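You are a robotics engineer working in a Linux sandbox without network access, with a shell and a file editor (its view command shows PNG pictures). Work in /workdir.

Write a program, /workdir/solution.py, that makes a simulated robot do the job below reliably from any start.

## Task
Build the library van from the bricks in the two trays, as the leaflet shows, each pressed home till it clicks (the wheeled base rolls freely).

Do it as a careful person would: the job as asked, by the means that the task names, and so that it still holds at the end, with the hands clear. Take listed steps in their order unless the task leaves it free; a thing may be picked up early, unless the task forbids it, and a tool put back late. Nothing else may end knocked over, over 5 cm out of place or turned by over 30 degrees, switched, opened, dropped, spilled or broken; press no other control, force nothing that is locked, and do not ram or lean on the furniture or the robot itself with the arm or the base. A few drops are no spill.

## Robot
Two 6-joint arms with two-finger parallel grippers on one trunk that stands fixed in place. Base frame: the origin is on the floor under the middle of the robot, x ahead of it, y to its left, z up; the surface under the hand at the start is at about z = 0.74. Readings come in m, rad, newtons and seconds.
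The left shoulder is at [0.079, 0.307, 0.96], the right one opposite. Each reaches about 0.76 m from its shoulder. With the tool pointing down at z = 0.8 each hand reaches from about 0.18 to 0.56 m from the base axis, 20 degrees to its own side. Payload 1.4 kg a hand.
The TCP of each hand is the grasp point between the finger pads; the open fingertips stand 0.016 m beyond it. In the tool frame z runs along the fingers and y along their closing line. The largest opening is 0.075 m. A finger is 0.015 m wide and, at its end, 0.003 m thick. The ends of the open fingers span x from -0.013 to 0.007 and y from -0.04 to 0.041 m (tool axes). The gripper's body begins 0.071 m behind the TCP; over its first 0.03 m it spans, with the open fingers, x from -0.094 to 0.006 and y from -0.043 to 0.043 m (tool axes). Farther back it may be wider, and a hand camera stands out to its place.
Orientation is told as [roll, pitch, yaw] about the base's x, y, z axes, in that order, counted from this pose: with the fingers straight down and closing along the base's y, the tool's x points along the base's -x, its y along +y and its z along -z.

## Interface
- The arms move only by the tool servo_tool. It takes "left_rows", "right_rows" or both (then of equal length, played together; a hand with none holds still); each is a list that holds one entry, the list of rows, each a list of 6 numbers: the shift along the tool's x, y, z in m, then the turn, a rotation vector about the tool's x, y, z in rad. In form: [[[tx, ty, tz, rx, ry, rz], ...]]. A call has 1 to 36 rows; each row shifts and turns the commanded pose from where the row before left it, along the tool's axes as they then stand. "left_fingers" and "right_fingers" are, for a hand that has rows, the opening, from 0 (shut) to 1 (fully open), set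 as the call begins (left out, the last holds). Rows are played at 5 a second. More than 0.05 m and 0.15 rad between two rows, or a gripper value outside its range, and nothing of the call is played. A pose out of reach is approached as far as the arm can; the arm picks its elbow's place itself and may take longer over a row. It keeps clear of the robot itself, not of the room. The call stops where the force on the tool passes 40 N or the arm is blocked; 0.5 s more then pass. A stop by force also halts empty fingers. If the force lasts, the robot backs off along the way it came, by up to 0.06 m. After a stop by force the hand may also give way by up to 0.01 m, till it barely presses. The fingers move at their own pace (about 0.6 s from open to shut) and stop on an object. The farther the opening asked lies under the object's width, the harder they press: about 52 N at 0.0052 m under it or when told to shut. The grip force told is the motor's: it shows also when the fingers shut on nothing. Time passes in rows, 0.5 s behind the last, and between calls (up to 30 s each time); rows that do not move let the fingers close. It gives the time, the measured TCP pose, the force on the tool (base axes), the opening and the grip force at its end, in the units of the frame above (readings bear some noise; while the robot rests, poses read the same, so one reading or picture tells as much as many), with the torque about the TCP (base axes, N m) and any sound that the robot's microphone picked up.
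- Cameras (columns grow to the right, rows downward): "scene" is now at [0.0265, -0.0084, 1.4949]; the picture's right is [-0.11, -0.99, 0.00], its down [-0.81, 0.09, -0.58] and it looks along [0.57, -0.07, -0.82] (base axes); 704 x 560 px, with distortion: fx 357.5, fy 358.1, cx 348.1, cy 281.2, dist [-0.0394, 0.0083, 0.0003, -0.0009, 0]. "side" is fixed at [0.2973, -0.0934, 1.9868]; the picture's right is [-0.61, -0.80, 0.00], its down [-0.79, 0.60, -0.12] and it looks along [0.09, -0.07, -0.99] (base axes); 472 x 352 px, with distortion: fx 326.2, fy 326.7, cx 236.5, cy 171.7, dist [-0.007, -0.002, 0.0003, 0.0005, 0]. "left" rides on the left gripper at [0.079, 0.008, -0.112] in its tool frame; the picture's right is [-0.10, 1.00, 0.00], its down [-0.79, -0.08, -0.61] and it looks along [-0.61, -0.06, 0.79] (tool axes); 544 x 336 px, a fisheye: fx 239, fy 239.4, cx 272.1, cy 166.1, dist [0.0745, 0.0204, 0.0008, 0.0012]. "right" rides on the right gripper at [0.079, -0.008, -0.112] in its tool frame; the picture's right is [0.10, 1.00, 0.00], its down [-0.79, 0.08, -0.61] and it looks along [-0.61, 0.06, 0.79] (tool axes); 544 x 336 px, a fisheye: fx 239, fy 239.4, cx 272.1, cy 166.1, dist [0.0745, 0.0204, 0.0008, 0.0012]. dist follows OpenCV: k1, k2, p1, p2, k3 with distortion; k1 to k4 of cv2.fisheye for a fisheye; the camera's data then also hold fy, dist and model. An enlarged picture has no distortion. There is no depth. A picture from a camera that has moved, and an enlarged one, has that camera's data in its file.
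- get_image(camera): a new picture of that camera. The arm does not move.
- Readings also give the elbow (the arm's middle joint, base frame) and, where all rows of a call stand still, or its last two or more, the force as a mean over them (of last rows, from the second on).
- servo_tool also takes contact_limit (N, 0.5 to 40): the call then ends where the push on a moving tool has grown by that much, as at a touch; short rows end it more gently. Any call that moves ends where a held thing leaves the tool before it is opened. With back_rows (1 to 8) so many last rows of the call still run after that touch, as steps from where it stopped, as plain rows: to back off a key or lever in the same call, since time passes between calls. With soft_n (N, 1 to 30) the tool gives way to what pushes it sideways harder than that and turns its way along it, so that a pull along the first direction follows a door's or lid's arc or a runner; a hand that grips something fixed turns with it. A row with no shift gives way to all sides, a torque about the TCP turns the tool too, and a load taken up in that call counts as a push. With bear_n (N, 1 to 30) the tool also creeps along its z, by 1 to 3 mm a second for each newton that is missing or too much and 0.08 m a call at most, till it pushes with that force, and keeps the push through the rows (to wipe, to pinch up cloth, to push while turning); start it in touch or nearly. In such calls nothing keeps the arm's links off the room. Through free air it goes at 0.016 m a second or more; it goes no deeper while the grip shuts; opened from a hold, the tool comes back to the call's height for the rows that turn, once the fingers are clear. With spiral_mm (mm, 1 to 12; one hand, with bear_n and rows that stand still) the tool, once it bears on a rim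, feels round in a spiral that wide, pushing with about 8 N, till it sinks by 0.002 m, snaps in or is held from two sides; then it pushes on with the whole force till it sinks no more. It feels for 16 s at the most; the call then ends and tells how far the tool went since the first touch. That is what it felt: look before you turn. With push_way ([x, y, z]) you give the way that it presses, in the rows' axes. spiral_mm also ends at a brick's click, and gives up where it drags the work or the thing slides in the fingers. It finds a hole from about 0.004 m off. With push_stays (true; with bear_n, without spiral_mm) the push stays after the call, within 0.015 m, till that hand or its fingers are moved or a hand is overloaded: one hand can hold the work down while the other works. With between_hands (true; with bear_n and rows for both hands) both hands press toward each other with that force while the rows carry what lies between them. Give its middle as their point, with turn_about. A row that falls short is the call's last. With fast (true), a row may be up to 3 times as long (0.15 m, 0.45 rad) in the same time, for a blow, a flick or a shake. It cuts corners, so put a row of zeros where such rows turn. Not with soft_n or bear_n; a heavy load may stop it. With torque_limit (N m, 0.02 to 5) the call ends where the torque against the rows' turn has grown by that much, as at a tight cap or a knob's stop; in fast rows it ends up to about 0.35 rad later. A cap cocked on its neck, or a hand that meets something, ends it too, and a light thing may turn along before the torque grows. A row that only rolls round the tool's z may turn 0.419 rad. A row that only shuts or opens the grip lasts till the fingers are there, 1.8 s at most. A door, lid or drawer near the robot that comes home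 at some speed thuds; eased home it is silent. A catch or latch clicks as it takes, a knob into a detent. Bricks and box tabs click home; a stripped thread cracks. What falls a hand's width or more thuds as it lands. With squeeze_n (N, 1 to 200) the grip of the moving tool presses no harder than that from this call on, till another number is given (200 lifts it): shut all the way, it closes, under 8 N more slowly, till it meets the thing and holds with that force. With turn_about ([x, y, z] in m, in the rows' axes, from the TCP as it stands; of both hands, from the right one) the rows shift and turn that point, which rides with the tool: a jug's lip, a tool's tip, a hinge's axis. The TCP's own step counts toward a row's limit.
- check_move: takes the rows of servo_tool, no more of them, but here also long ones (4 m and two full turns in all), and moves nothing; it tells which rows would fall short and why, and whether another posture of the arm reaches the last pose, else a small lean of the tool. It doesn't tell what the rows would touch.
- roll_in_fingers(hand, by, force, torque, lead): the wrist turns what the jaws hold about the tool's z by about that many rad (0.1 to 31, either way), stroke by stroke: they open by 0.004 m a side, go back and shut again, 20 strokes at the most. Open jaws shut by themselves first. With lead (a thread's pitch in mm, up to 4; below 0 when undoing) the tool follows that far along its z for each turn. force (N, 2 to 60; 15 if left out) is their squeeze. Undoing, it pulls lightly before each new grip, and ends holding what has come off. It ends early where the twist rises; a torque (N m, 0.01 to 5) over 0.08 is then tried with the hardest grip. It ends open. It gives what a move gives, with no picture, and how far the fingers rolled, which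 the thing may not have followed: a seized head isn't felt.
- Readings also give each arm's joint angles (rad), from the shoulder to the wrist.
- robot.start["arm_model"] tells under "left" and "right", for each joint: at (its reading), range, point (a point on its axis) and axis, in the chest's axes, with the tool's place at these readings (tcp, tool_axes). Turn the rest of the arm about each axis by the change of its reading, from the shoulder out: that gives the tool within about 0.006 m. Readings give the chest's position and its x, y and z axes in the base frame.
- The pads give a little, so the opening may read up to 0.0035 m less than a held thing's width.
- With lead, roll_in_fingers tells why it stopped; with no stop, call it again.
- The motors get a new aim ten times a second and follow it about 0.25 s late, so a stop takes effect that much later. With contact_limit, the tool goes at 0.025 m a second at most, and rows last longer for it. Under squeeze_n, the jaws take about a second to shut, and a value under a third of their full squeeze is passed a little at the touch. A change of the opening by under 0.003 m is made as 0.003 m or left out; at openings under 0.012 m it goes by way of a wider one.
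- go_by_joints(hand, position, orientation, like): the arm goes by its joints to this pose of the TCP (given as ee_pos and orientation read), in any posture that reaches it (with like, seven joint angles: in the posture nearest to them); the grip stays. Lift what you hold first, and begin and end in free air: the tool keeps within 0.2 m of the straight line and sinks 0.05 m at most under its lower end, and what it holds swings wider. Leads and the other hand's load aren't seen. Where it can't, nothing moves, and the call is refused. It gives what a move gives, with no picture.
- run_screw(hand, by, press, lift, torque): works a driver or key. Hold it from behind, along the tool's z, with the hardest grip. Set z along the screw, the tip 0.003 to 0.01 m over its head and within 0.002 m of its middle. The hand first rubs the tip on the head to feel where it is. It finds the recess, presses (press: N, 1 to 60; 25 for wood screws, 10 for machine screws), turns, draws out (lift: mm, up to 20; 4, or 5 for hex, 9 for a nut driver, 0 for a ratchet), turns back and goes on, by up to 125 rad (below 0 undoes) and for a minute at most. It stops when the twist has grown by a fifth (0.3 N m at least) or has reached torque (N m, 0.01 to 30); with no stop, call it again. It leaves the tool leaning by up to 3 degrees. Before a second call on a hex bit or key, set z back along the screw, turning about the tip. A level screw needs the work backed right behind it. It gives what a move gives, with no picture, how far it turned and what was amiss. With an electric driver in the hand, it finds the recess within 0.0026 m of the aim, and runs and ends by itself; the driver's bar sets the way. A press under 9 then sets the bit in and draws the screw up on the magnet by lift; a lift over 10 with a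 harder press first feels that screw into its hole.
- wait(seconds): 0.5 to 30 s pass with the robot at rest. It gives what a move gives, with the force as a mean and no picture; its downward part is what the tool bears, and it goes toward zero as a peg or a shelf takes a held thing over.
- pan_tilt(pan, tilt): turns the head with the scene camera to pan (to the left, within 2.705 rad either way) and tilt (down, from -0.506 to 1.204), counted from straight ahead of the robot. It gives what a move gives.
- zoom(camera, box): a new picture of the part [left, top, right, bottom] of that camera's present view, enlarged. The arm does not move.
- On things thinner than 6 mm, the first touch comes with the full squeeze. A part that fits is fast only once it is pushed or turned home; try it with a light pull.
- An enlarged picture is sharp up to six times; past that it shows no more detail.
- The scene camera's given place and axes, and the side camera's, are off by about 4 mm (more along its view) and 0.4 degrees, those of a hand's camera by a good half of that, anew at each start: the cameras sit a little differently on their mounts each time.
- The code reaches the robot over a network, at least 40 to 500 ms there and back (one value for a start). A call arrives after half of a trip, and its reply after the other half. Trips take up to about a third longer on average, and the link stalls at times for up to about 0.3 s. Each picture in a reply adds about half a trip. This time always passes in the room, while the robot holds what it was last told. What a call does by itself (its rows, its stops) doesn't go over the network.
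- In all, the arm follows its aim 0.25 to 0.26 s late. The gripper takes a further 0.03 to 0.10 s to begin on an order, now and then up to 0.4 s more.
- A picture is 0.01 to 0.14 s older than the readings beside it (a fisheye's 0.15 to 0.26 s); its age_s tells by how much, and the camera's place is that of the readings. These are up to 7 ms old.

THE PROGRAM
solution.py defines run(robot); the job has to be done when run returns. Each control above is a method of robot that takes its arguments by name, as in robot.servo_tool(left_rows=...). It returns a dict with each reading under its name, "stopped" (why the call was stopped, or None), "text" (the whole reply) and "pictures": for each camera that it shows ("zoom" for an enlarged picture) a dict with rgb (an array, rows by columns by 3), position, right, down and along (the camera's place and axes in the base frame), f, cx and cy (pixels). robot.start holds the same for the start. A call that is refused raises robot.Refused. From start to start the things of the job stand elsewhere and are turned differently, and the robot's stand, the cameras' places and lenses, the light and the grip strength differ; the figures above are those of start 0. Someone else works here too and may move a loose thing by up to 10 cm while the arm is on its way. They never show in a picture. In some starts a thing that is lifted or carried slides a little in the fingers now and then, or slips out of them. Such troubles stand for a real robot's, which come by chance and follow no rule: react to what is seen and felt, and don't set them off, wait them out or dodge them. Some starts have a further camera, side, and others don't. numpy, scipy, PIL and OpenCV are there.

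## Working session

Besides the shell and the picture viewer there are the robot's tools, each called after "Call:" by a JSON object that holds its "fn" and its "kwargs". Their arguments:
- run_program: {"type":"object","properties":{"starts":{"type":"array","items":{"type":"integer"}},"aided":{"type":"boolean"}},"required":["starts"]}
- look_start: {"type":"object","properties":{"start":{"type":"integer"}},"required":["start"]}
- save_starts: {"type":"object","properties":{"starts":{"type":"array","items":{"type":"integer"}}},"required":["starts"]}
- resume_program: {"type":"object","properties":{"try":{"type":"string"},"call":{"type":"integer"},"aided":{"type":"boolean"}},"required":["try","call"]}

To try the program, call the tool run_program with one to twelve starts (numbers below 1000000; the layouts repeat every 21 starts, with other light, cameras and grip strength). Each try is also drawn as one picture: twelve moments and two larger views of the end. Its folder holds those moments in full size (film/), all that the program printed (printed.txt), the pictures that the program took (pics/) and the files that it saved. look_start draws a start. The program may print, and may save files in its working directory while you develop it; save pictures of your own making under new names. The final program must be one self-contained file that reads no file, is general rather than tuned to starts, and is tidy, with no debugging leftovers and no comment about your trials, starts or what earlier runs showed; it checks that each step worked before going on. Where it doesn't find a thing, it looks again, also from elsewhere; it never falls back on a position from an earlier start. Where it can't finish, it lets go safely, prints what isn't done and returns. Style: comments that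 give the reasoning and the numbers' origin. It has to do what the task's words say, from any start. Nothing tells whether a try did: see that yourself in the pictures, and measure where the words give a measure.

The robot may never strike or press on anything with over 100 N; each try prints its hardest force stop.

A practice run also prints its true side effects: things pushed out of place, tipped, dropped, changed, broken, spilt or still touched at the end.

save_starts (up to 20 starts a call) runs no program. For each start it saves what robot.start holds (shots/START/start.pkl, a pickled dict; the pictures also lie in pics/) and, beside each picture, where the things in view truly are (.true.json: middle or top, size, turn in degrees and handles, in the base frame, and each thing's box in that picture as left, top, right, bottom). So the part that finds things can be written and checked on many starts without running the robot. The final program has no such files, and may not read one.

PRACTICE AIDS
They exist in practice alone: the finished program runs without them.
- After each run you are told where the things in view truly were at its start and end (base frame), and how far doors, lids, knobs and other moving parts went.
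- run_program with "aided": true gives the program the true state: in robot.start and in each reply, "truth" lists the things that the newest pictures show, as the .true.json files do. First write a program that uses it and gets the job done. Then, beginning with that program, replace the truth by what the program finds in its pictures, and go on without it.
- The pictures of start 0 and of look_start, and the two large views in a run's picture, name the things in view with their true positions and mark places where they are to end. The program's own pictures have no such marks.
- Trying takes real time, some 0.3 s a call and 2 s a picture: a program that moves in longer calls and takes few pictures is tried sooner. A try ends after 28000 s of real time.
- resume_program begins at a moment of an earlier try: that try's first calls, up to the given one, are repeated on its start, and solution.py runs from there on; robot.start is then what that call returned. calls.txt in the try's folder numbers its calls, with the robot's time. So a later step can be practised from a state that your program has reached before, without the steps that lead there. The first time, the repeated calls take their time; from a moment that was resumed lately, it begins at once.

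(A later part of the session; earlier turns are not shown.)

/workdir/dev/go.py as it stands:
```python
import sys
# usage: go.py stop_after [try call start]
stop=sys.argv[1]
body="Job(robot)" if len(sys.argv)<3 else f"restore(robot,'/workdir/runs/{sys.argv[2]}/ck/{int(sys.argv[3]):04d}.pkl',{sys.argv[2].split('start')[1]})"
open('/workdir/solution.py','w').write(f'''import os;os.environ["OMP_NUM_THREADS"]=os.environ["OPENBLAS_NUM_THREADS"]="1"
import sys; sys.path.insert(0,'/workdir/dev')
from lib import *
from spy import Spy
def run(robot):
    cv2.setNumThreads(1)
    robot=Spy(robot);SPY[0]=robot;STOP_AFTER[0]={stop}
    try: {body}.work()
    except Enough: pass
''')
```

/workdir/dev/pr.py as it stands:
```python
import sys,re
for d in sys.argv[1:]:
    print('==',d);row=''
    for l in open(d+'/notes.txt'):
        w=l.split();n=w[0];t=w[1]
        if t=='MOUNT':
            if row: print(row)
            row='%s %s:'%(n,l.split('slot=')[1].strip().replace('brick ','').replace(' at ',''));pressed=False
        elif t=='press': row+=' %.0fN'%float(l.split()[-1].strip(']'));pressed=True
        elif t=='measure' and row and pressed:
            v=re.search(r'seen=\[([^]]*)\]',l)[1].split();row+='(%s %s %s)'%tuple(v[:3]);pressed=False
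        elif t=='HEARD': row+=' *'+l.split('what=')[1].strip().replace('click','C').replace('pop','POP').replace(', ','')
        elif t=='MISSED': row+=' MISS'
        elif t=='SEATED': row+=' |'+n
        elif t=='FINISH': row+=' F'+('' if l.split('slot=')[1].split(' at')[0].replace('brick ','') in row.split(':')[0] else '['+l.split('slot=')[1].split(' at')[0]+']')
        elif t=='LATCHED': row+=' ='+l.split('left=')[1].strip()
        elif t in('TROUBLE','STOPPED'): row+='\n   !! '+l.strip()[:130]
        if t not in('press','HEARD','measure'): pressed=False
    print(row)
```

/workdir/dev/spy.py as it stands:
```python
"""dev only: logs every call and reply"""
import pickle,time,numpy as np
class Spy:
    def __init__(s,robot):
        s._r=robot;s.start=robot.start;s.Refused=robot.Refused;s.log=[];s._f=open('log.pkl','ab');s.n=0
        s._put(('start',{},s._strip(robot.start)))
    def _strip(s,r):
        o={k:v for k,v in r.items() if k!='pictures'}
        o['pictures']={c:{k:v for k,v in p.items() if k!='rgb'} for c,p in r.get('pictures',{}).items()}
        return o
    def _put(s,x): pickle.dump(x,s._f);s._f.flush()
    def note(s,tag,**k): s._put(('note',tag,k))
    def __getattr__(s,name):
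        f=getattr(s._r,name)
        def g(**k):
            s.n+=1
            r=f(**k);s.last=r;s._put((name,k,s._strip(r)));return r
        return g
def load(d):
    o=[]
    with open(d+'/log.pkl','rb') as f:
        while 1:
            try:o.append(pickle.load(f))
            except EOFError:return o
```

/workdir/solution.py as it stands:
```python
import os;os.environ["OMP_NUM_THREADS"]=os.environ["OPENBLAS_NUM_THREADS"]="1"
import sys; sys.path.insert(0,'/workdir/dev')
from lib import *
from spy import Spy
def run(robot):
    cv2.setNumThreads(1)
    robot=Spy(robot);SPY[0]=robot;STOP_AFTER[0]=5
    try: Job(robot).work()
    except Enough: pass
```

```bash
cd /workdir && python dev/pr.py runs/030_start29; grep -E "SURVEY|SITE|TROUBLE|PULL|PICK|PUT" runs/030_start29/notes.txt | cut -c1-170; grep -B3 TROUBLE runs/030_start29/notes.txt | cut -c1-200
```

```text
== runs/030_start29
98 teal 2x4(-2, -1): *C 26N(-0.3 0.1 0.0) |127 =0
   !! 133 TROUBLE what=the teal brick 2x4 is not where it was
176 teal 2x4(-2, 1): *C 26N(0.1 0.1 0.1) |201 =0
230 teal 2x4(1, 0): *C 27N(-0.1 -0.4 -0.4) |277 =0
310 teal slope 2x4(3, 0): *C 26N(0.2 -0.1 -0.1) |340 =0
373 red 1x2(-2.5, 0): *C 7N(0.1 0.1 -0.1) |396 =0
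12 SURVEY missing=[] lying=[]
14 SITE hand=right site=[460.0 -270.0 746.0 0.0 0.0 94.3] reach=0.401
14 PICK hand=right part=green brick 1x2 cost=0 reach=0.381
24 PUT hand=right part=green brick 1x2 at=[392.0 -120.0 740.0 -0.0 -0.0 -90.0]
30 PICK hand=right part=purple brick 1x2 cost=0 reach=0.377
40 PUT hand=right part=purple brick 1x2 at=[377.0 -420.0 740.0 0.0 0.0 0.0]
46 PICK hand=right part=black base cost=3.17 reach=0.604
60 PUT hand=right part=black base at=[460.0 -270.0 746.0 0.0 0.0 -85.7]
67 PICK hand=right part=teal brick 2x4 cost=0.833 reach=0.548
77 PUT hand=right part=teal brick 2x4 at=[452.0 -105.0 740.0 0.0 0.0 -75.0]
84 PICK hand=right part=teal brick 2x4 cost=0.15 reach=0.439
130 PICK hand=left part=teal brick 2x4 cost=0.833 reach=0.553
133 TROUBLE what=the teal brick 2x4 is not where it was
145 SURVEY missing=[] lying=[]
145 PICK hand=left part=teal brick 2x4 cost=0.5 reach=0.498
155 PUT hand=left part=teal brick 2x4 at=[452.0 -75.0 740.0 0.0 0.0 45.0]
161 PICK hand=right part=teal brick 2x4 cost=0.15 reach=0.456
204 PICK hand=right part=teal brick 2x4 cost=1.7 reach=0.59
214 PUT hand=right part=teal brick 2x4 at=[452.0 -105.0 740.0 0.0 0.0 45.0]
220 PICK hand=right part=teal brick 2x4 cost=0.15 reach=0.441
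280 PICK hand=left part=teal slope 2x4 cost=0.5 reach=0.475
293 PUT hand=left part=teal slope 2x4 at=[407.0 -45.0 740.0 0.0 0.0 105.0]
299 PICK hand=right part=teal slope 2x4 cost=0.15 reach=0.433
343 PICK hand=left part=red brick 1x2 cost=1.5 reach=0.632
356 PUT hand=left part=red brick 1x2 at=[422.0 -60.0 740.0 0.0 0.0 -75.0]
362 PICK hand=right part=red brick 1x2 cost=0.15 reach=0.434
130 travel hand=right route=1 room=26
131 travel hand=left route=1 room=26
133 locate hand=left part=teal brick 2x4 score=0.137 miss=[3.5 44.8 4.6 8.9 -0.2 5.2]
133 TROUBLE what=the teal brick 2x4 is not where it was
```

View /workdir/runs/030_start29/film.png

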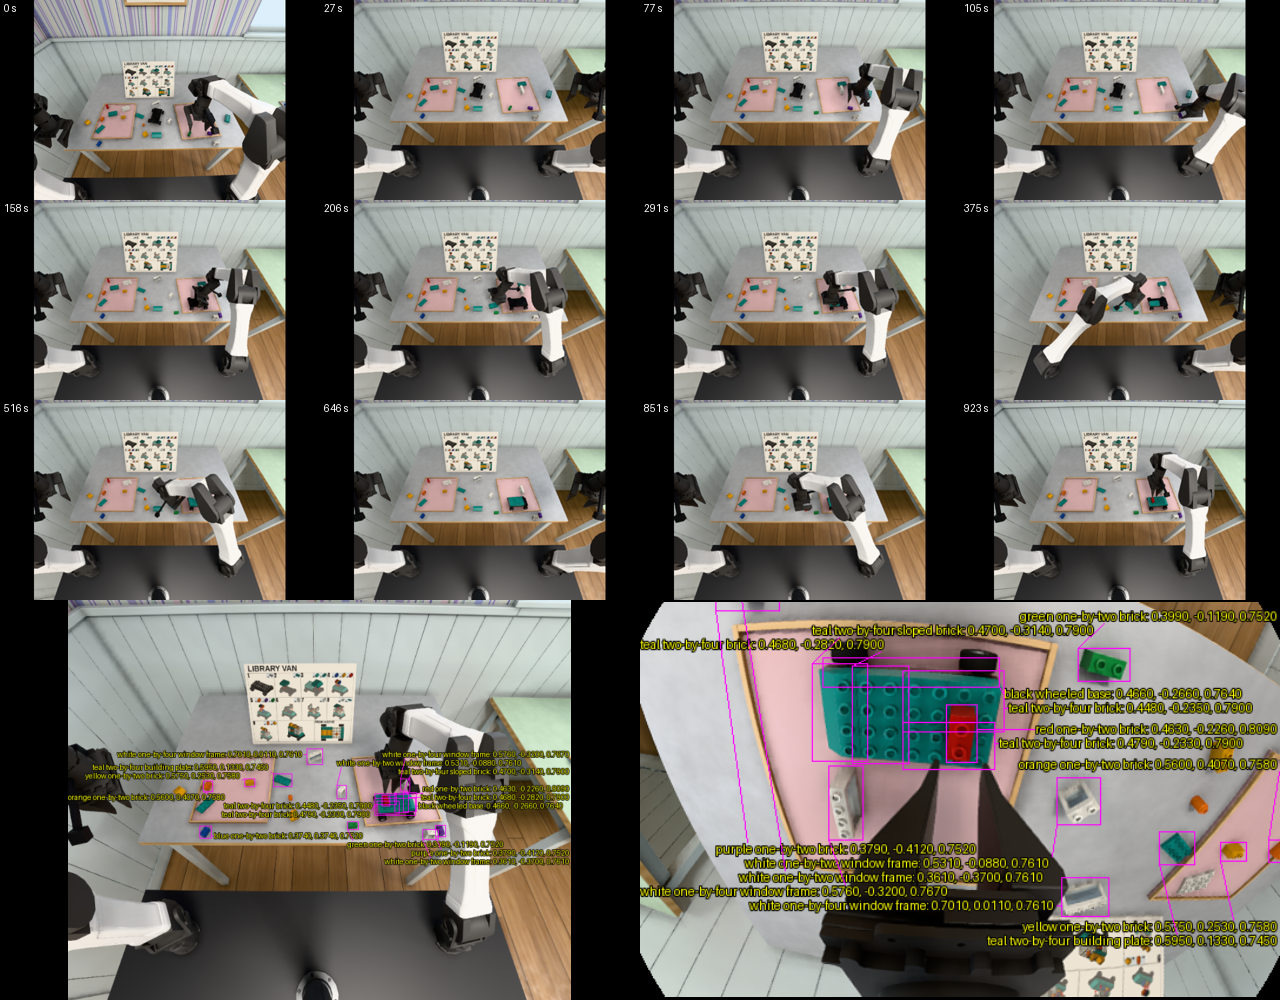

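```bash
cd /workdir && python dev/go.py 99
```

```text
(no output)
```

Call:
{"fn": "run_program", "kwargs": {"starts": [69,71,73,65,75,77,64,66,67,68]}}

```text
start 69: the program ran to its end; ended at 193 s after 110 calls; force stops 0; side effects: none; picture: runs/031_start69/film.png
truly, at the start (base frame, m): black wheeled base middle [0.55, 0.068, 0.758], turned -93.0 degrees; teal two-by-four brick middle [0.699, 0.037, 0.752], turned -77.0 degrees; teal two-by-four brick middle [0.65, -0.321, 0.758], turned 53.0 degrees; teal two-by-four brick middle [0.581, 0.408, 0.758], turned 135.0 degrees; teal two-by-four sloped brick middle [0.544, -0.072, 0.752], turned 129.0 degrees; red one-by-two brick middle [0.661, 0.405, 0.758], turned 52.0 degrees; yellow one-by-two brick middle [0.355, 0.462, 0.752], turned -49.0 degrees; blue one-by-two brick middle [0.459, 0.34, 0.758], turned -21.0 degrees; green one-by-two brick middle [0.34, 0.017, 0.752], turned 177.0 degrees; purple one-by-two brick middle [0.39, -0.447, 0.752], turned -159.0 degrees; orange one-by-two brick middle [0.528, 0.222, 0.758], turned -163.0 degrees; white one-by-two window frame middle [0.448, -0.085, 0.761], turned -65.0 degrees; white one-by-two window frame middle [0.458, -0.289, 0.767], turned 128.0 degrees; white one-by-four window frame middle [0.358, -0.045, 0.761], turned -116.0 degrees; white one-by-four window frame middle [0.454, -0.004, 0.761], turned -123.0 degrees; teal two-by-four building plate middle [0.68, 0.314, 0.751], turned -178.0 degrees
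truly, at the end (base frame, m): black wheeled base middle [0.559, 0.061, 0.758], turned -78.0 degrees; teal two-by-four brick middle [0.699, 0.037, 0.752], turned -77.0 degrees; teal two-by-four brick middle [0.65, -0.321, 0.758], turned 53.0 degrees; teal two-by-four brick middle [0.581, 0.408, 0.758], turned 135.0 degrees; teal two-by-four sloped brick middle [0.544, -0.072, 0.752], turned 129.0 degrees; red one-by-two brick middle [0.661, 0.405, 0.758], turned 52.0 degrees; yellow one-by-two brick middle [0.355, 0.462, 0.752], turned -49.0 degrees; blue one-by-two brick middle [0.459, 0.34, 0.758], turned -21.0 degrees; green one-by-two brick middle [0.356, 0.214, 0.752], turned 168.0 degrees; purple one-by-two brick middle [0.39, -0.447, 0.752], turned -159.0 degrees; orange one-by-two brick middle [0.528, 0.222, 0.758], turned -163.0 degrees; white one-by-two window frame middle [0.448, -0.085, 0.761], turned -65.0 degrees; white one-by-two window frame middle [0.458, -0.289, 0.767], turned 128.0 degrees; white one-by-four window frame middle [0.358, -0.045, 0.761], turned -116.0 degrees; white one-by-four window frame middle [0.454, -0.004, 0.761], turned -123.0 degrees; teal two-by-four building plate middle [0.68, 0.314, 0.751], turned -178.0 degrees
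Starting the step anew: the left arm was stopped: stopped in row 6 (left hand): the held thing left the tool; the commanded pose is now the measured one.
Starting the step anew: the black base cannot be moved out of the way.
Starting the step anew: the black base cannot be moved out of the way.
Starting the step anew: the black base cannot be moved out of the way.
Starting the step anew: the black base cannot be moved out of the way.
Starting the step anew: the black base cannot be moved out of the way.
Not done: the teal brick 2x4 at (-2, 1) is not mounted.
Not done: the teal brick 2x4 at (-2, -1) is not mounted.
Not done: the teal brick 2x4 at (1, 0) is not mounted.
Not done: the teal slope 2x4 at (3, 0) is not mounted.
Not done: the red brick 1x2 at (-2.5, 0) is not mounted.
Not done: the yellow brick 1x2 at (-1.5, 0) is not mounted.
Not done: the blue brick 1x2 at (-0.5, 0) is not mounted.
Not done: the green brick 1x2 at (-2.5, 0) is not mounted.
Not done: the purple brick 1x2 at (-1.5, 0) is not mounted.
Not done: the orange brick 1x2 at (-0.5, 0) is not mounted.
Not done: the white window 1x2 at (1, 1.5) is not mounted.
Not done: the white window 1x2 at (1, -1.5) is not mounted.
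Not done: the white window 1x4 at (2.5, 0) is not mounted.
Not done: the white window 1x4 at (-3.5, 0) is not mounted.
Not done: the teal plate 2x4 at (-2, 1) is not mounted.
Not done: the teal plate 2x4 at (-2, -1) is not mounted.
Not done: the white plate 3x4 at (1.5, 0) is not mounted.
Not done: the yellow slope 2x2 at (-1, 0) is not mounted.
Not done: the orange round 1x1 at (1.5, -0.5) is not mounted.
Not done: the yellow slope 2x2 at (-3, 0) is not mounted.

start 71: the program ran to its end; ended at 2935 s after 1415 calls; force stops 0; side effects: none; picture: runs/031_start71/film.png
truly, at the start (base frame, m): black wheeled base middle [0.58, 0.006, 0.758], turned 165.0 degrees; teal two-by-four brick middle [0.553, -0.528, 0.752], turned -28.0 degrees; teal two-by-four brick middle [0.646, -0.339, 0.758], turned -79.0 degrees; teal two-by-four brick middle [0.609, 0.338, 0.758], turned -76.0 degrees; teal two-by-four sloped brick middle [0.43, 0.005, 0.752], turned -179.0 degrees; red one-by-two brick middle [0.68, 0.4, 0.758], turned -156.0 degrees; yellow one-by-two brick middle [0.575, 0.253, 0.758], turned -77.0 degrees; blue one-by-two brick middle [0.374, 0.374, 0.752], turned 158.0 degrees; green one-by-two brick middle [0.432, -0.215, 0.758], turned 148.0 degrees; purple one-by-two brick middle [0.431, -0.354, 0.758], turned 78.0 degrees; orange one-by-two brick middle [0.56, 0.407, 0.758], turned 169.0 degrees; white one-by-two window frame middle [0.531, -0.088, 0.761], turned 141.0 degrees; white one-by-two window frame middle [0.361, -0.37, 0.761], turned 89.0 degrees; white one-by-four window frame middle [0.576, -0.32, 0.767], turned -174.0 degrees; white one-by-four window frame middle [0.701, 0.011, 0.761], turned -57.0 degrees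; teal two-by-four building plate middle [0.595, 0.133, 0.745], turned -115.0 degrees
truly, at the end (base frame, m): black wheeled base middle [0.473, 0.281, 0.764], turned 92.0 degrees; teal two-by-four brick middle [0.458, 0.249, 0.79], turned 92.0 degrees; teal two-by-four brick middle [0.473, 0.298, 0.79], turned -178.0 degrees; teal two-by-four brick middle [0.49, 0.25, 0.79], turned 92.0 degrees; teal two-by-four sloped brick middle [0.472, 0.329, 0.79], turned 92.0 degrees; red one-by-two brick middle [0.475, 0.242, 0.809], turned -179.0 degrees; yellow one-by-two brick middle [0.474, 0.257, 0.809], turned 2.0 degrees; blue one-by-two brick middle [0.474, 0.273, 0.809], turned -178.0 degrees; green one-by-two brick middle [0.475, 0.242, 0.828], turned 1.0 degrees; purple one-by-two brick middle [0.474, 0.257, 0.828], turned -178.0 degrees; orange one-by-two brick middle [0.474, 0.274, 0.828], turned 2.0 degrees; white one-by-two window frame middle [0.497, 0.298, 0.819], turned -88.0 degrees; white one-by-two window frame middle [0.449, 0.297, 0.819], turned -89.0 degrees; white one-by-four window frame middle [0.472, 0.322, 0.818], turned 2.0 degrees; white one-by-four window frame middle [0.475, 0.226, 0.819], turned -178.0 degrees; teal two-by-four building plate middle [0.49, 0.25, 0.841], turned 92.0 degrees
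Starting the step anew: the teal brick 2x4 is not where it was.
Starting the step anew: the white window 1x4 is not where it was.
Starting the step anew: the white window 1x4 is not where it was.
Starting the step anew: the white window 1x4 has to be taken in another way.

start 73: the program ran to its end; ended at 3952 s after 1688 calls; force stops 1, the hardest at 40 N; side effects: none; picture: runs/031_start73/film.png
truly, at the start (base frame, m): black wheeled base middle [0.525, 0.053, 0.758], turned 10.0 degrees; teal two-by-four brick middle [0.582, -0.355, 0.758], turned -175.0 degrees; teal two-by-four brick middle [0.5, -0.435, 0.752], turned -113.0 degrees; teal two-by-four brick middle [0.367, -0.011, 0.752], turned 83.0 degrees; teal two-by-four sloped brick middle [0.655, 0.004, 0.752], turned 10.0 degrees; red one-by-two brick middle [0.37, 0.539, 0.752], turned 9.0 degrees; yellow one-by-two brick middle [0.542, 0.278, 0.758], turned 175.0 degrees; blue one-by-two brick middle [0.631, 0.441, 0.758], turned 74.0 degrees; green one-by-two brick middle [0.391, -0.465, 0.752], turned -125.0 degrees; purple one-by-two brick middle [0.654, -0.066, 0.752], turned 169.0 degrees; orange one-by-two brick middle [0.324, 0.469, 0.752], turned -77.0 degrees; white one-by-two window frame middle [0.548, -0.312, 0.767], turned 179.0 degrees; white one-by-two window frame middle [0.449, -0.236, 0.767], turned -2.0 degrees; white one-by-four window frame middle [0.453, -0.188, 0.767], turned -9.0 degrees; white one-by-four window frame middle [0.507, -0.051, 0.761], turned 175.0 degrees; teal two-by-four building plate middle [0.464, 0.573, 0.745], turned 29.0 degrees
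truly, at the end (base frame, m): black wheeled base middle [0.413, 0.15, 0.758], turned -103.0 degrees; teal two-by-four brick middle [0.41, 0.135, 0.784], turned 167.0 degrees; teal two-by-four brick middle [0.436, 0.178, 0.784], turned -103.0 degrees; teal two-by-four brick middle [0.405, 0.185, 0.784], turned -103.0 degrees; teal two-by-four sloped brick middle [0.403, 0.104, 0.784], turned -102.0 degrees; red one-by-two brick middle [0.422, 0.19, 0.803], turned -12.0 degrees; yellow one-by-two brick middle [0.419, 0.174, 0.803], turned 168.0 degrees; blue one-by-two brick middle [0.415, 0.158, 0.803], turned -12.0 degrees; green one-by-two brick middle [0.422, 0.19, 0.822], turned -13.0 degrees; purple one-by-two brick middle [0.419, 0.174, 0.822], turned -12.0 degrees; orange one-by-two brick middle [0.415, 0.158, 0.822], turned 168.0 degrees; white one-by-two window frame middle [0.433, 0.13, 0.812], turned -103.0 degrees; white one-by-two window frame middle [0.387, 0.14, 0.813], turned 78.0 degrees; white one-by-four window frame middle [0.405, 0.111, 0.813], turned 167.0 degrees; white one-by-four window frame middle [0.426, 0.205, 0.813], turned -13.0 degrees; teal two-by-four building plate middle [0.436, 0.178, 0.835], turned 77.0 degrees
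Starting the step anew: the teal slope 2x4 is not where it was.
Starting the step anew: the purple brick 1x2 lies otherwise than was thought.

start 65: the program ran to its end; ended at 2690 s after 1364 calls; force stops 0; side effects: none; picture: runs/031_start65/film.png
truly, at the start (base frame, m): black wheeled base middle [0.463, 0.006, 0.758], turned -157.0 degrees; teal two-by-four brick middle [0.54, -0.123, 0.752], turned -123.0 degrees; teal two-by-four brick middle [0.298, -0.518, 0.752], turned 3.0 degrees; teal two-by-four brick middle [0.653, -0.009, 0.752], turned 72.0 degrees; teal two-by-four sloped brick middle [0.315, -0.09, 0.752], turned 2.0 degrees; red one-by-two brick middle [0.459, 0.25, 0.758], turned -22.0 degrees; yellow one-by-two brick middle [0.49, 0.477, 0.752], turned 81.0 degrees; blue one-by-two brick middle [0.435, 0.325, 0.758], turned -174.0 degrees; green one-by-two brick middle [0.436, -0.458, 0.752], turned -101.0 degrees; purple one-by-two brick middle [0.58, -0.036, 0.752], turned 76.0 degrees; orange one-by-two brick middle [0.333, 0.201, 0.758], turned -31.0 degrees; white one-by-two window frame middle [0.43, -0.092, 0.761], turned 16.0 degrees; white one-by-two window frame middle [0.324, -0.471, 0.761], turned 151.0 degrees; white one-by-four window frame middle [0.554, -0.286, 0.767], turned -86.0 degrees; white one-by-four window frame middle [0.386, -0.289, 0.767], turned 96.0 degrees; teal two-by-four building plate middle [0.581, 0.369, 0.751], turned 81.0 degrees
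truly, at the end (base frame, m): black wheeled base middle [0.352, 0.061, 0.758], turned 49.0 degrees; teal two-by-four brick middle [0.385, 0.075, 0.784], turned -131.0 degrees; teal two-by-four brick middle [0.361, 0.096, 0.784], turned 49.0 degrees; teal two-by-four brick middle [0.342, 0.049, 0.784], turned 139.0 degrees; teal two-by-four sloped brick middle [0.321, 0.025, 0.784], turned -131.0 degrees; red one-by-two brick middle [0.378, 0.091, 0.803], turned -41.0 degrees; yellow one-by-two brick middle [0.368, 0.079, 0.803], turned -41.0 degrees; blue one-by-two brick middle [0.357, 0.067, 0.803], turned 139.0 degrees; green one-by-two brick middle [0.378, 0.091, 0.822], turned -41.0 degrees; purple one-by-two brick middle [0.368, 0.079, 0.822], turned -41.0 degrees; orange one-by-two brick middle [0.357, 0.067, 0.822], turned 139.0 degrees; white one-by-two window frame middle [0.36, 0.033, 0.812], turned 49.0 degrees; white one-by-two window frame middle [0.324, 0.065, 0.812], turned 49.0 degrees; white one-by-four window frame middle [0.389, 0.103, 0.813], turned -41.0 degrees; white one-by-four window frame middle [0.326, 0.031, 0.813], turned -41.0 degrees; teal two-by-four building plate middle [0.385, 0.075, 0.835], turned 49.0 degrees
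Starting the step anew: the teal brick 2x4 lies otherwise than was thought.
Starting the step anew: the blue brick 1x2 is not where it was.

start 75: the program ran to its end; ended at 1638 s after 722 calls; force stops 1, the hardest at 40 N; side effects: none; picture: runs/031_start75/film.png
truly, at the start (base frame, m): black wheeled base middle [0.615, -0.06, 0.758], turned -74.0 degrees; teal two-by-four brick middle [0.47, -0.367, 0.758], turned -84.0 degrees; teal two-by-four brick middle [0.413, -0.126, 0.752], turned -147.0 degrees; teal two-by-four brick middle [0.334, 0.051, 0.752], turned -50.0 degrees; teal two-by-four sloped brick middle [0.37, -0.043, 0.752], turned -32.0 degrees; red one-by-two brick middle [0.456, 0.003, 0.752], turned -114.0 degrees; yellow one-by-two brick middle [0.421, 0.109, 0.758], turned 98.0 degrees; blue one-by-two brick middle [0.656, 0.096, 0.758], turned 176.0 degrees; green one-by-two brick middle [0.338, -0.338, 0.752], turned -48.0 degrees; purple one-by-two brick middle [0.628, -0.404, 0.758], turned -70.0 degrees; orange one-by-two brick middle [0.441, 0.412, 0.752], turned -121.0 degrees; white one-by-two window frame middle [0.336, -0.463, 0.761], turned 103.0 degrees; white one-by-two window frame middle [0.448, -0.464, 0.767], turned 150.0 degrees; white one-by-four window frame middle [0.475, -0.185, 0.761], turned -89.0 degrees; white one-by-four window frame middle [0.596, -0.305, 0.767], turned -119.0 degrees; teal two-by-four building plate middle [0.627, 0.223, 0.751], turned -94.0 degrees
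truly, at the end (base frame, m): black wheeled base middle [0.387, -0.103, 0.758], turned 118.0 degrees; teal two-by-four brick middle [0.357, -0.082, 0.784], turned 118.0 degrees; teal two-by-four brick middle [0.386, -0.067, 0.784], turned 118.0 degrees; teal two-by-four brick middle [0.394, -0.117, 0.784], turned -152.0 degrees; teal two-by-four sloped brick middle [0.409, -0.145, 0.784], turned -62.0 degrees; red one-by-two brick middle [0.368, -0.068, 0.803], turned -152.0 degrees; yellow one-by-two brick middle [0.359, 0.001, 0.752], turned -134.0 degrees; blue one-by-two brick middle [0.656, 0.096, 0.758], turned 176.0 degrees; green one-by-two brick middle [0.338, -0.338, 0.752], turned -48.0 degrees; purple one-by-two brick middle [0.628, -0.404, 0.758], turned -70.0 degrees; orange one-by-two brick middle [0.441, 0.412, 0.752], turned -121.0 degrees; white one-by-two window frame middle [0.336, -0.463, 0.761], turned 103.0 degrees; white one-by-two window frame middle [0.448, -0.464, 0.767], turned 150.0 degrees; white one-by-four window frame middle [0.507, -0.107, 0.761], turned 105.0 degrees; white one-by-four window frame middle [0.596, -0.305, 0.767], turned -119.0 degrees; teal two-by-four building plate middle [0.627, 0.223, 0.751], turned -94.0 degrees
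Starting the step anew: the black base is not where it was.
Starting the step anew: the yellow brick 1x2 is not where it was.
Starting the step anew: the yellow brick 1x2 is not where it was.
Starting the step anew: the yellow brick 1x2 is not where it was.
Starting the step anew: the yellow brick 1x2 is not where it was.
Starting the step anew: the yellow brick 1x2 is not where it was.
Starting the step anew: the yellow brick 1x2 is not where it was.
Not done: the yellow brick 1x2 at (-1.5, 0) is not mounted.
Not done: the blue brick 1x2 at (-0.5, 0) is not mounted.
Not done: the green brick 1x2 at (-2.5, 0) is not mounted.
Not done: the purple brick 1x2 at (-1.5, 0) is not mounted.
Not done: the orange brick 1x2 at (-0.5, 0) is not mounted.
Not done: the white window 1x2 at (1, -1.5) is not mounted.
Not done: the white window 1x2 at (1, 1.5) is not mounted.
Not done: the white window 1x4 at (2.5, 0) is not mounted.
Not done: the white window 1x4 at (-3.5, 0) is not mounted.
Not done: the teal plate 2x4 at (-2, -1) is not mounted.
Not done: the teal plate 2x4 at (-2, 1) is not mounted.
Not done: the white plate 3x4 at (1.5, 0) is not mounted.
Not done: the yellow slope 2x2 at (-1, 0) is not mounted.
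Not done: the orange round 1x1 at (1.5, -0.5) is not mounted.
Not done: the yellow slope 2x2 at (-3, 0) is not mounted.
Not done: 1 of the mounted parts have not clicked.

start 77: the program ran to its end; ended at 2488 s after 1315 calls; force stops 0; side effects: none; picture: runs/031_start77/film.png
truly, at the start (base frame, m): black wheeled base middle [0.559, -0.065, 0.758], turned 93.0 degrees; teal two-by-four brick middle [0.398, -0.483, 0.758], turned 147.0 degrees; teal two-by-four brick middle [0.57, -0.313, 0.758], turned -178.0 degrees; teal two-by-four brick middle [0.325, 0.238, 0.752], turned 179.0 degrees; teal two-by-four sloped brick middle [0.457, -0.137, 0.752], turned -84.0 degrees; red one-by-two brick middle [0.41, 0.254, 0.758], turned -5.0 degrees; yellow one-by-two brick middle [0.614, 0.26, 0.758], turned -12.0 degrees; blue one-by-two brick middle [0.572, 0.297, 0.758], turned -77.0 degrees; green one-by-two brick middle [0.374, -0.143, 0.752], turned 99.0 degrees; purple one-by-two brick middle [0.594, -0.413, 0.758], turned 58.0 degrees; orange one-by-two brick middle [0.341, 0.374, 0.752], turned 141.0 degrees; white one-by-two window frame middle [0.473, -0.2, 0.761], turned -165.0 degrees; white one-by-two window frame middle [0.445, -0.594, 0.761], turned 166.0 degrees; white one-by-four window frame middle [0.527, -0.403, 0.767], turned -132.0 degrees; white one-by-four window frame middle [0.313, -0.412, 0.761], turned 81.0 degrees; teal two-by-four building plate middle [0.567, 0.111, 0.751], turned -127.0 degrees
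truly, at the end (base frame, m): black wheeled base middle [0.404, -0.182, 0.758], turned 110.0 degrees; teal two-by-four brick middle [0.4, -0.218, 0.784], turned 110.0 degrees; teal two-by-four brick middle [0.398, -0.167, 0.784], turned 20.0 degrees; teal two-by-four brick middle [0.43, -0.206, 0.784], turned -70.0 degrees; teal two-by-four sloped brick middle [0.387, -0.137, 0.784], turned 110.0 degrees; red one-by-two brick middle [0.418, -0.219, 0.803], turned 20.0 degrees; yellow one-by-two brick middle [0.412, -0.204, 0.803], turned 21.0 degrees; blue one-by-two brick middle [0.407, -0.19, 0.803], turned -160.0 degrees; green one-by-two brick middle [0.418, -0.219, 0.822], turned 21.0 degrees; purple one-by-two brick middle [0.412, -0.205, 0.822], turned -159.0 degrees; orange one-by-two brick middle [0.407, -0.19, 0.822], turned -160.0 degrees; white one-by-two window frame middle [0.376, -0.175, 0.812], turned -69.0 degrees; white one-by-two window frame middle [0.421, -0.159, 0.813], turned 110.0 degrees; white one-by-four window frame middle [0.423, -0.234, 0.813], turned -159.0 degrees; white one-by-four window frame middle [0.39, -0.145, 0.812], turned -160.0 degrees; teal two-by-four building plate middle [0.43, -0.206, 0.835], turned -69.0 degrees
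Starting the step anew: the teal brick 2x4 is not where it was.

start 64: the program ran to its end; ended at 2494 s after 1230 calls; force stops 0; side effects: none; picture: runs/031_start64/film.png
truly, at the start (base frame, m): black wheeled base middle [0.48, -0.037, 0.758], turned 158.0 degrees; teal two-by-four brick middle [0.669, -0.353, 0.758], turned 177.0 degrees; teal two-by-four brick middle [0.476, -0.413, 0.758], turned 104.0 degrees; teal two-by-four brick middle [0.644, -0.049, 0.752], turned -73.0 degrees; teal two-by-four sloped brick middle [0.352, -0.147, 0.752], turned -48.0 degrees; red one-by-two brick middle [0.576, 0.06, 0.752], turned 20.0 degrees; yellow one-by-two brick middle [0.703, 0.364, 0.752], turned -130.0 degrees; blue one-by-two brick middle [0.592, 0.158, 0.758], turned 80.0 degrees; green one-by-two brick middle [0.641, -0.188, 0.752], turned -40.0 degrees; purple one-by-two brick middle [0.623, -0.421, 0.758], turned -64.0 degrees; orange one-by-two brick middle [0.366, 0.073, 0.752], turned 24.0 degrees; white one-by-two window frame middle [0.33, -0.334, 0.761], turned 108.0 degrees; white one-by-two window frame middle [0.337, -0.384, 0.761], turned -118.0 degrees; white one-by-four window frame middle [0.331, -0.242, 0.761], turned -89.0 degrees; white one-by-four window frame middle [0.437, -0.149, 0.761], turned 14.0 degrees; teal two-by-four building plate middle [0.549, 0.309, 0.751], turned -7.0 degrees
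truly, at the end (base frame, m): black wheeled base middle [0.384, -0.115, 0.758], turned -66.0 degrees; teal two-by-four brick middle [0.385, -0.079, 0.784], turned 114.0 degrees; teal two-by-four brick middle [0.356, -0.092, 0.784], turned -66.0 degrees; teal two-by-four brick middle [0.39, -0.129, 0.784], turned -156.0 degrees; teal two-by-four sloped brick middle [0.403, -0.159, 0.784], turned -66.0 degrees; red one-by-two brick middle [0.368, -0.078, 0.803], turned -156.0 degrees; yellow one-by-two brick middle [0.374, -0.093, 0.803], turned 24.0 degrees; blue one-by-two brick middle [0.38, -0.107, 0.803], turned -156.0 degrees; green one-by-two brick middle [0.368, -0.078, 0.822], turned 24.0 degrees; purple one-by-two brick middle [0.374, -0.093, 0.822], turned 23.0 degrees; orange one-by-two brick middle [0.38, -0.107, 0.822], turned -157.0 degrees; white one-by-two window frame middle [0.368, -0.139, 0.813], turned 114.0 degrees; white one-by-two window frame middle [0.412, -0.12, 0.813], turned 114.0 degrees; white one-by-four window frame middle [0.361, -0.064, 0.813], turned 24.0 degrees; white one-by-four window frame middle [0.4, -0.151, 0.813], turned 24.0 degrees; teal two-by-four building plate middle [0.385, -0.079, 0.835], turned 114.0 degrees
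Starting the step anew: the teal brick 2x4 lies otherwise than was thought.
Starting the step anew: the teal brick 2x4 or the van is not where it was.
Starting the step anew: the yellow brick 1x2 is not where it was.

start 66: the program ran to its end; ended at 2437 s after 1289 calls; force stops 0; side effects: none; picture: runs/031_start66/film.png
truly, at the start (base frame, m): black wheeled base middle [0.51, 0.001, 0.758], turned -91.0 degrees; teal two-by-four brick middle [0.285, -0.397, 0.752], turned -103.0 degrees; teal two-by-four brick middle [0.576, -0.271, 0.758], turned 135.0 degrees; teal two-by-four brick middle [0.382, -0.026, 0.752], turned 30.0 degrees; teal two-by-four sloped brick middle [0.495, -0.118, 0.752], turned 162.0 degrees; red one-by-two brick middle [0.573, 0.391, 0.758], turned -9.0 degrees; yellow one-by-two brick middle [0.51, 0.373, 0.758], turned -24.0 degrees; blue one-by-two brick middle [0.617, 0.083, 0.752], turned 75.0 degrees; green one-by-two brick middle [0.387, 0.041, 0.752], turned 15.0 degrees; purple one-by-two brick middle [0.575, -0.423, 0.758], turned -24.0 degrees; orange one-by-two brick middle [0.341, 0.36, 0.758], turned -35.0 degrees; white one-by-two window frame middle [0.313, -0.005, 0.761], turned 120.0 degrees; white one-by-two window frame middle [0.28, -0.173, 0.761], turned -123.0 degrees; white one-by-four window frame middle [0.609, -0.068, 0.761], turned -17.0 degrees; white one-by-four window frame middle [0.468, -0.313, 0.767], turned -58.0 degrees; teal two-by-four building plate middle [0.544, 0.492, 0.745], turned -149.0 degrees
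truly, at the end (base frame, m): black wheeled base middle [0.363, -0.127, 0.758], turned -59.0 degrees; teal two-by-four brick middle [0.393, -0.146, 0.784], turned -59.0 degrees; teal two-by-four brick middle [0.355, -0.113, 0.784], turned 31.0 degrees; teal two-by-four brick middle [0.365, -0.163, 0.784], turned -59.0 degrees; teal two-by-four sloped brick middle [0.338, -0.086, 0.784], turned 121.0 degrees; red one-by-two brick middle [0.383, -0.161, 0.803], turned -149.0 degrees; yellow one-by-two brick middle [0.375, -0.147, 0.803], turned 31.0 degrees; blue one-by-two brick middle [0.367, -0.134, 0.803], turned 30.0 degrees; green one-by-two brick middle [0.383, -0.161, 0.822], turned -149.0 degrees; purple one-by-two brick middle [0.375, -0.147, 0.822], turned -149.0 degrees; orange one-by-two brick middle [0.367, -0.134, 0.822], turned 30.0 degrees; white one-by-two window frame middle [0.334, -0.125, 0.812], turned 121.0 degrees; white one-by-two window frame middle [0.375, -0.101, 0.813], turned -59.0 degrees; white one-by-four window frame middle [0.391, -0.175, 0.813], turned 31.0 degrees; white one-by-four window frame middle [0.342, -0.092, 0.812], turned 31.0 degrees; teal two-by-four building plate middle [0.393, -0.146, 0.835], turned -59.0 degrees
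Starting the step anew: the orange brick 1x2 is not where it was.

start 67: the program ran to its end; ended at 2212 s after 1182 calls; force stops 1, the hardest at 40 N; side effects: none; picture: runs/031_start67/film.png
truly, at the start (base frame, m): black wheeled base middle [0.548, -0.062, 0.758], turned 174.0 degrees; teal two-by-four brick middle [0.602, -0.461, 0.758], turned 32.0 degrees; teal two-by-four brick middle [0.564, -0.173, 0.752], turned 98.0 degrees; teal two-by-four brick middle [0.288, 0.106, 0.752], turned -153.0 degrees; teal two-by-four sloped brick middle [0.295, -0.425, 0.752], turned -170.0 degrees; red one-by-two brick middle [0.543, 0.444, 0.752], turned -97.0 degrees; yellow one-by-two brick middle [0.609, 0.309, 0.758], turned 178.0 degrees; blue one-by-two brick middle [0.502, 0.18, 0.758], turned -134.0 degrees; green one-by-two brick middle [0.418, -0.148, 0.752], turned -51.0 degrees; purple one-by-two brick middle [0.452, -0.441, 0.758], turned -59.0 degrees; orange one-by-two brick middle [0.635, 0.272, 0.758], turned -83.0 degrees; white one-by-two window frame middle [0.499, -0.182, 0.761], turned 59.0 degrees; white one-by-two window frame middle [0.261, -0.309, 0.761], turned 30.0 degrees; white one-by-four window frame middle [0.573, -0.334, 0.767], turned -8.0 degrees; white one-by-four window frame middle [0.605, -0.286, 0.767], turned -162.0 degrees; teal two-by-four building plate middle [0.367, 0.475, 0.745], turned 154.0 degrees
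truly, at the end (base frame, m): black wheeled base middle [0.384, -0.138, 0.758], turned -64.0 degrees; teal two-by-four brick middle [0.391, -0.152, 0.784], turned 26.0 degrees; teal two-by-four brick middle [0.384, -0.102, 0.784], turned 116.0 degrees; teal two-by-four brick middle [0.355, -0.116, 0.784], turned 116.0 degrees; teal two-by-four sloped brick middle [0.404, -0.181, 0.784], turned -64.0 degrees; red one-by-two brick middle [0.366, -0.102, 0.803], turned 26.0 degrees; yellow one-by-two brick middle [0.373, -0.116, 0.803], turned 26.0 degrees; blue one-by-two brick middle [0.38, -0.13, 0.803], turned -154.0 degrees; green one-by-two brick middle [0.366, -0.102, 0.822], turned 26.0 degrees; purple one-by-two brick middle [0.373, -0.116, 0.822], turned -155.0 degrees; orange one-by-two brick middle [0.38, -0.13, 0.822], turned -155.0 degrees; white one-by-two window frame middle [0.369, -0.162, 0.813], turned -64.0 degrees; white one-by-two window frame middle [0.412, -0.142, 0.812], turned -64.0 degrees; white one-by-four window frame middle [0.401, -0.174, 0.813], turned 26.0 degrees; white one-by-four window frame middle [0.359, -0.087, 0.813], turned 26.0 degrees; teal two-by-four building plate middle [0.384, -0.102, 0.835], turned 116.0 degrees

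start 68: the program ran to its end; ended at 324 s after 145 calls; force stops 0; side effects: none; picture: runs/031_start68/film.png
truly, at the start (base frame, m): black wheeled base middle [0.598, 0.042, 0.758], turned 13.0 degrees; teal two-by-four brick middle [0.647, -0.069, 0.752], turned 89.0 degrees; teal two-by-four brick middle [0.433, 0.101, 0.752], turned -176.0 degrees; teal two-by-four brick middle [0.354, 0.174, 0.752], turned -143.0 degrees; teal two-by-four sloped brick middle [0.514, -0.344, 0.758], turned 136.0 degrees; red one-by-two brick middle [0.443, 0.153, 0.752], turned 69.0 degrees; yellow one-by-two brick middle [0.549, 0.145, 0.752], turned -168.0 degrees; blue one-by-two brick middle [0.532, 0.246, 0.758], turned 61.0 degrees; green one-by-two brick middle [0.335, -0.108, 0.752], turned 89.0 degrees; purple one-by-two brick middle [0.62, -0.226, 0.758], turned -164.0 degrees; orange one-by-two brick middle [0.326, 0.576, 0.752], turned 109.0 degrees; white one-by-two window frame middle [0.379, -0.193, 0.767], turned -106.0 degrees; white one-by-two window frame middle [0.399, -0.077, 0.761], turned -111.0 degrees; white one-by-four window frame middle [0.458, 0.001, 0.761], turned -105.0 degrees; white one-by-four window frame middle [0.42, -0.461, 0.761], turned 110.0 degrees; teal two-by-four building plate middle [0.505, 0.412, 0.751], turned -16.0 degrees
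truly, at the end (base frame, m): black wheeled base middle [0.598, 0.042, 0.758], turned 13.0 degrees; teal two-by-four brick middle [0.647, -0.069, 0.752], turned 89.0 degrees; teal two-by-four brick middle [0.44, 0.296, 0.758], turned -163.0 degrees; teal two-by-four brick middle [0.585, 0.4, 0.758], turned 166.0 degrees; teal two-by-four sloped brick middle [0.514, -0.344, 0.758], turned 136.0 degrees; red one-by-two brick middle [0.34, -0.005, 0.752], turned 120.0 degrees; yellow one-by-two brick middle [0.549, 0.145, 0.752], turned -168.0 degrees; blue one-by-two brick middle [0.532, 0.246, 0.758], turned 61.0 degrees; green one-by-two brick middle [0.335, -0.108, 0.752], turned 89.0 degrees; purple one-by-two brick middle [0.62, -0.226, 0.758], turned -164.0 degrees; orange one-by-two brick middle [0.326, 0.576, 0.752], turned 109.0 degrees; white one-by-two window frame middle [0.379, -0.193, 0.767], turned -106.0 degrees; white one-by-two window frame middle [0.399, -0.077, 0.761], turned -111.0 degrees; white one-by-four window frame middle [0.458, 0.001, 0.761], turned -105.0 degrees; white one-by-four window frame middle [0.42, -0.461, 0.761], turned 110.0 degrees; teal two-by-four building plate middle [0.505, 0.412, 0.751], turned -16.0 degrees
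Starting the step anew: the black base is not where it was.
Starting the step anew: the black base is not where it was.
Starting the step anew: the black base is not where it was.
Starting the step anew: the black base is not where it was.
Starting the step anew: the black base is not where it was.
Starting the step anew: the black base is not where it was.
Not done: the teal brick 2x4 at (-2, 1) is not mounted.
Not done: the teal brick 2x4 at (-2, -1) is not mounted.
Not done: the teal brick 2x4 at (1, 0) is not mounted.
Not done: the teal slope 2x4 at (3, 0) is not mounted.
Not done: the red brick 1x2 at (-2.5, 0) is not mounted.
Not done: the yellow brick 1x2 at (-1.5, 0) is not mounted.
Not done: the blue brick 1x2 at (-0.5, 0) is not mounted.
Not done: the green brick 1x2 at (-2.5, 0) is not mounted.
Not done: the purple brick 1x2 at (-1.5, 0) is not mounted.
Not done: the orange brick 1x2 at (-0.5, 0) is not mounted.
Not done: the white window 1x2 at (1, 1.5) is not mounted.
Not done: the white window 1x2 at (1, -1.5) is not mounted.
Not done: the white window 1x4 at (2.5, 0) is not mounted.
Not done: the white window 1x4 at (-3.5, 0) is not mounted.
Not done: the teal plate 2x4 at (-2, 1) is not mounted.
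Not done: the teal plate 2x4 at (-2, -1) is not mounted.
Not done: the white plate 3x4 at (1.5, 0) is not mounted.
Not done: the yellow slope 2x2 at (-1, 0) is not mounted.
Not done: the orange round 1x1 at (1.5, -0.5) is not mounted.
Not done: the yellow slope 2x2 at (-3, 0) is not mounted.
```

```bash
cd /workdir; grep -vE " travel | ck " runs/031_start69/notes.txt | sed -n '/PICK hand=left part=black/,$p' | cut -c1-190 | head -30; echo; grep -vE " travel | ck " runs/031_start68/notes.txt | sed -n '/part=black/,$p' | cut -c1-150 | head -14
```

```text
51 PICK hand=left part=black base cost=0.5 reach=0.533
53 locate hand=left part=black base score=0.405 miss=[1.5 -2.5 1.1 -0.7 -0.0 -1.4]
55 locate hand=left part=black base score=0.354 miss=[-1.9 1.0 0.8 0.3 0.1 -0.1]
55   above miss=[-0.8 -1.3 -26.5 0.4 -0.0 -0.2] room=5.7
57 locate hand=left part=black base score=0.361 miss=[-0.6 0.2 0.1 -0.0 0.1 -0.1]
57   above miss=[0.1 -0.3 -26.4 -0.1 0.1 -0.0] room=5.7
58   at grip miss=[0.0 0.6 0.6 -0.6 -0.0 -0.1] force=[1.8 -0.3 0.3]
59   shut miss=[0.1 0.2 0.6 -0.5 0.0 -0.1] force=[5.1 -1.5 -0.7] opening=0.0631
61 hold score=0.315 miss=[0.3 -0.1 -0.4 -0.4 0.1 0.1] opening=0.0631 hold=[-7.8 0.0 33.2 0.0 165.0 -0.0]
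61 PUT hand=left part=black base at=[390.0 100.0 740.0 0.0 0.0 58.8]
62 STOPPED why=stopped in row 6 (left hand): the held thing left the tool; the commanded pose is now the measured one
62 TROUBLE what=the left arm was stopped: stopped in row 6 (left hand): the held thing left the tool; the commanded pose is now the measured one
74 SURVEY missing=[] lying=[]
74 TROUBLE what=the black base cannot be moved out of the way
83 SURVEY missing=[] lying=[]
83 TROUBLE what=the black base cannot be moved out of the way
92 SURVEY missing=[] lying=[]
92 TROUBLE what=the black base cannot be moved out of the way
101 SURVEY missing=[] lying=[]
101 TROUBLE what=the black base cannot be moved out of the way
110 SURVEY missing=[] lying=[]
110 TROUBLE what=the black base cannot be moved out of the way

70 PICK hand=left part=black base cost=1.17 reach=0.596
72 locate hand=left part=black base score=0.13 miss=[-2.7 3.5 2.3 1.0 -0.1 -0.8]
72 TROUBLE what=the black base is not where it was
84 SURVEY missing=[] lying=[]
84 PICK hand=left part=black base cost=1.17 reach=0.596
86 locate hand=left part=black base score=0.13 miss=[-2.0 4.5 2.7 1.0 -0.1 -0.6]
86 TROUBLE what=the black base is not where it was
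98 SURVEY missing=[] lying=[]
98 PICK hand=left part=black base cost=1.17 reach=0.596
100 locate hand=left part=black base score=0.133 miss=[-1.9 4.8 3.0 0.8 -0.1 -0.6]
100 TROUBLE what=the black base is not where it was
112 SURVEY missing=[] lying=[]
112 PICK hand=left part=black base cost=1.17 reach=0.596
114 locate hand=left part=black base score=0.128 miss=[0.8 4.7 3.0 0.4 -2.1 -0.2]
```

```bash
cd /workdir && python dev/pr.py runs/031_start75 | cut -c1-600; grep -B2 "TROUBLE" runs/031_start75/notes.txt | grep locate | cut -c1-150
```

```text
== runs/031_start75
89 teal 2x4(-2, 1): *C
   !! 118 STOPPED why=stopped in row 9 (right hand): the force on the tool passed its limit at 40 N (the readings are from after the sto 5N(0.2 -0.3 -0.1) |122 =0
135 teal 2x4(-2, -1): 28N(-0.0 -0.1 -0.0) |164 F *C 29N =0
189 teal 2x4(1, 0): 26N(0.0 -0.3 0.0) |208 F *C 28N =0
232 teal slope 2x4(3, 0): *C 26N(0.2 0.1 0.0) |250 =0
263 red 1x2(-2.5, 0): *C 10N(0.0 0.3 -0.2) |293 *POP F 3N 1N 2N F[teal slope 2x4] 27N 28N 31N F[teal brick 2x4] 27N 29N 30N F[teal brick 2x4] *POP 9N 12N 14N F[teal brick 2x4]
   !! 350 TROUBLE what=the black base is not where it was F *C 13N 23N 32N F[teal slope 2x4] 29N 30N 33N F[teal brick 2x4] 26N 30N 31N F[teal brick 2x4] 28N 29N 32N F[teal brick 2x4] 27N 29N 33N F 12N 24N 32N F[teal slope 2x4] 27N 29N 31N F[teal brick 2x4] 28N 29N 33N F[teal brick 2x4] 27N 29N 31N F[teal brick 2x4] 26N 29N 32N F 10N 23N 32N F[teal slope 2x4] 27N 29N 32N F[teal brick 2x4] 27N 29N 32N F[teal brick 2x4] 26N 29N 32N F[teal brick 2x4] 23N 24N 27N F[teal brick 2x4] 29N 30N 34N F[teal brick 2x4] 29N 30N 32N F[teal brick 2x4] 28N 30N 32N F[teal brick 2x4] 29N 31N 32N =1
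   !! 644 TROUBLE what=the yellow brick 1x2 is not where it was
   !! 659 TROUBLE what=the yellow brick 1x2 is not where it was
   !! 674 TROUBLE what=the yellow brick 1x2 is not where it was
   !! 689 TROUBLE what=the yellow brick 1x2 is not where it was
   !! 704 TROUBLE what=the yellow brick 1x2 is not where it was
   !! 719 TROUBLE what=the yellow brick 1x2 is not where it was
350 locate hand=right part=black base score=0.0209 miss=[-3.8 -7.8 -2.8 -0.5 0.2 -0.8]
644 locate hand=right part=yellow brick 1x2 score=0.104 miss=[-8.7 13.8 -4.1 0.2 0.1 -1.2]
659 locate hand=right part=yellow brick 1x2 score=0.111 miss=[6.1 -11.9 -4.5 -0.0 -0.3 -2.5]
674 locate hand=right part=yellow brick 1x2 score=0.111 miss=[5.6 -12.4 -1.9 -0.1 -0.7 -2.7]
689 locate hand=right part=yellow brick 1x2 score=0.113 miss=[5.3 -12.9 1.1 -0.1 -0.3 -2.5]
704 locate hand=right part=yellow brick 1x2 score=0.106 miss=[6.4 -12.4 -3.3 -0.1 -0.5 -2.7]
719 locate hand=right part=yellow brick 1x2 score=0.0451 miss=[4.5 -14.8 -3.7 -0.2 -0.5 7.9]
```

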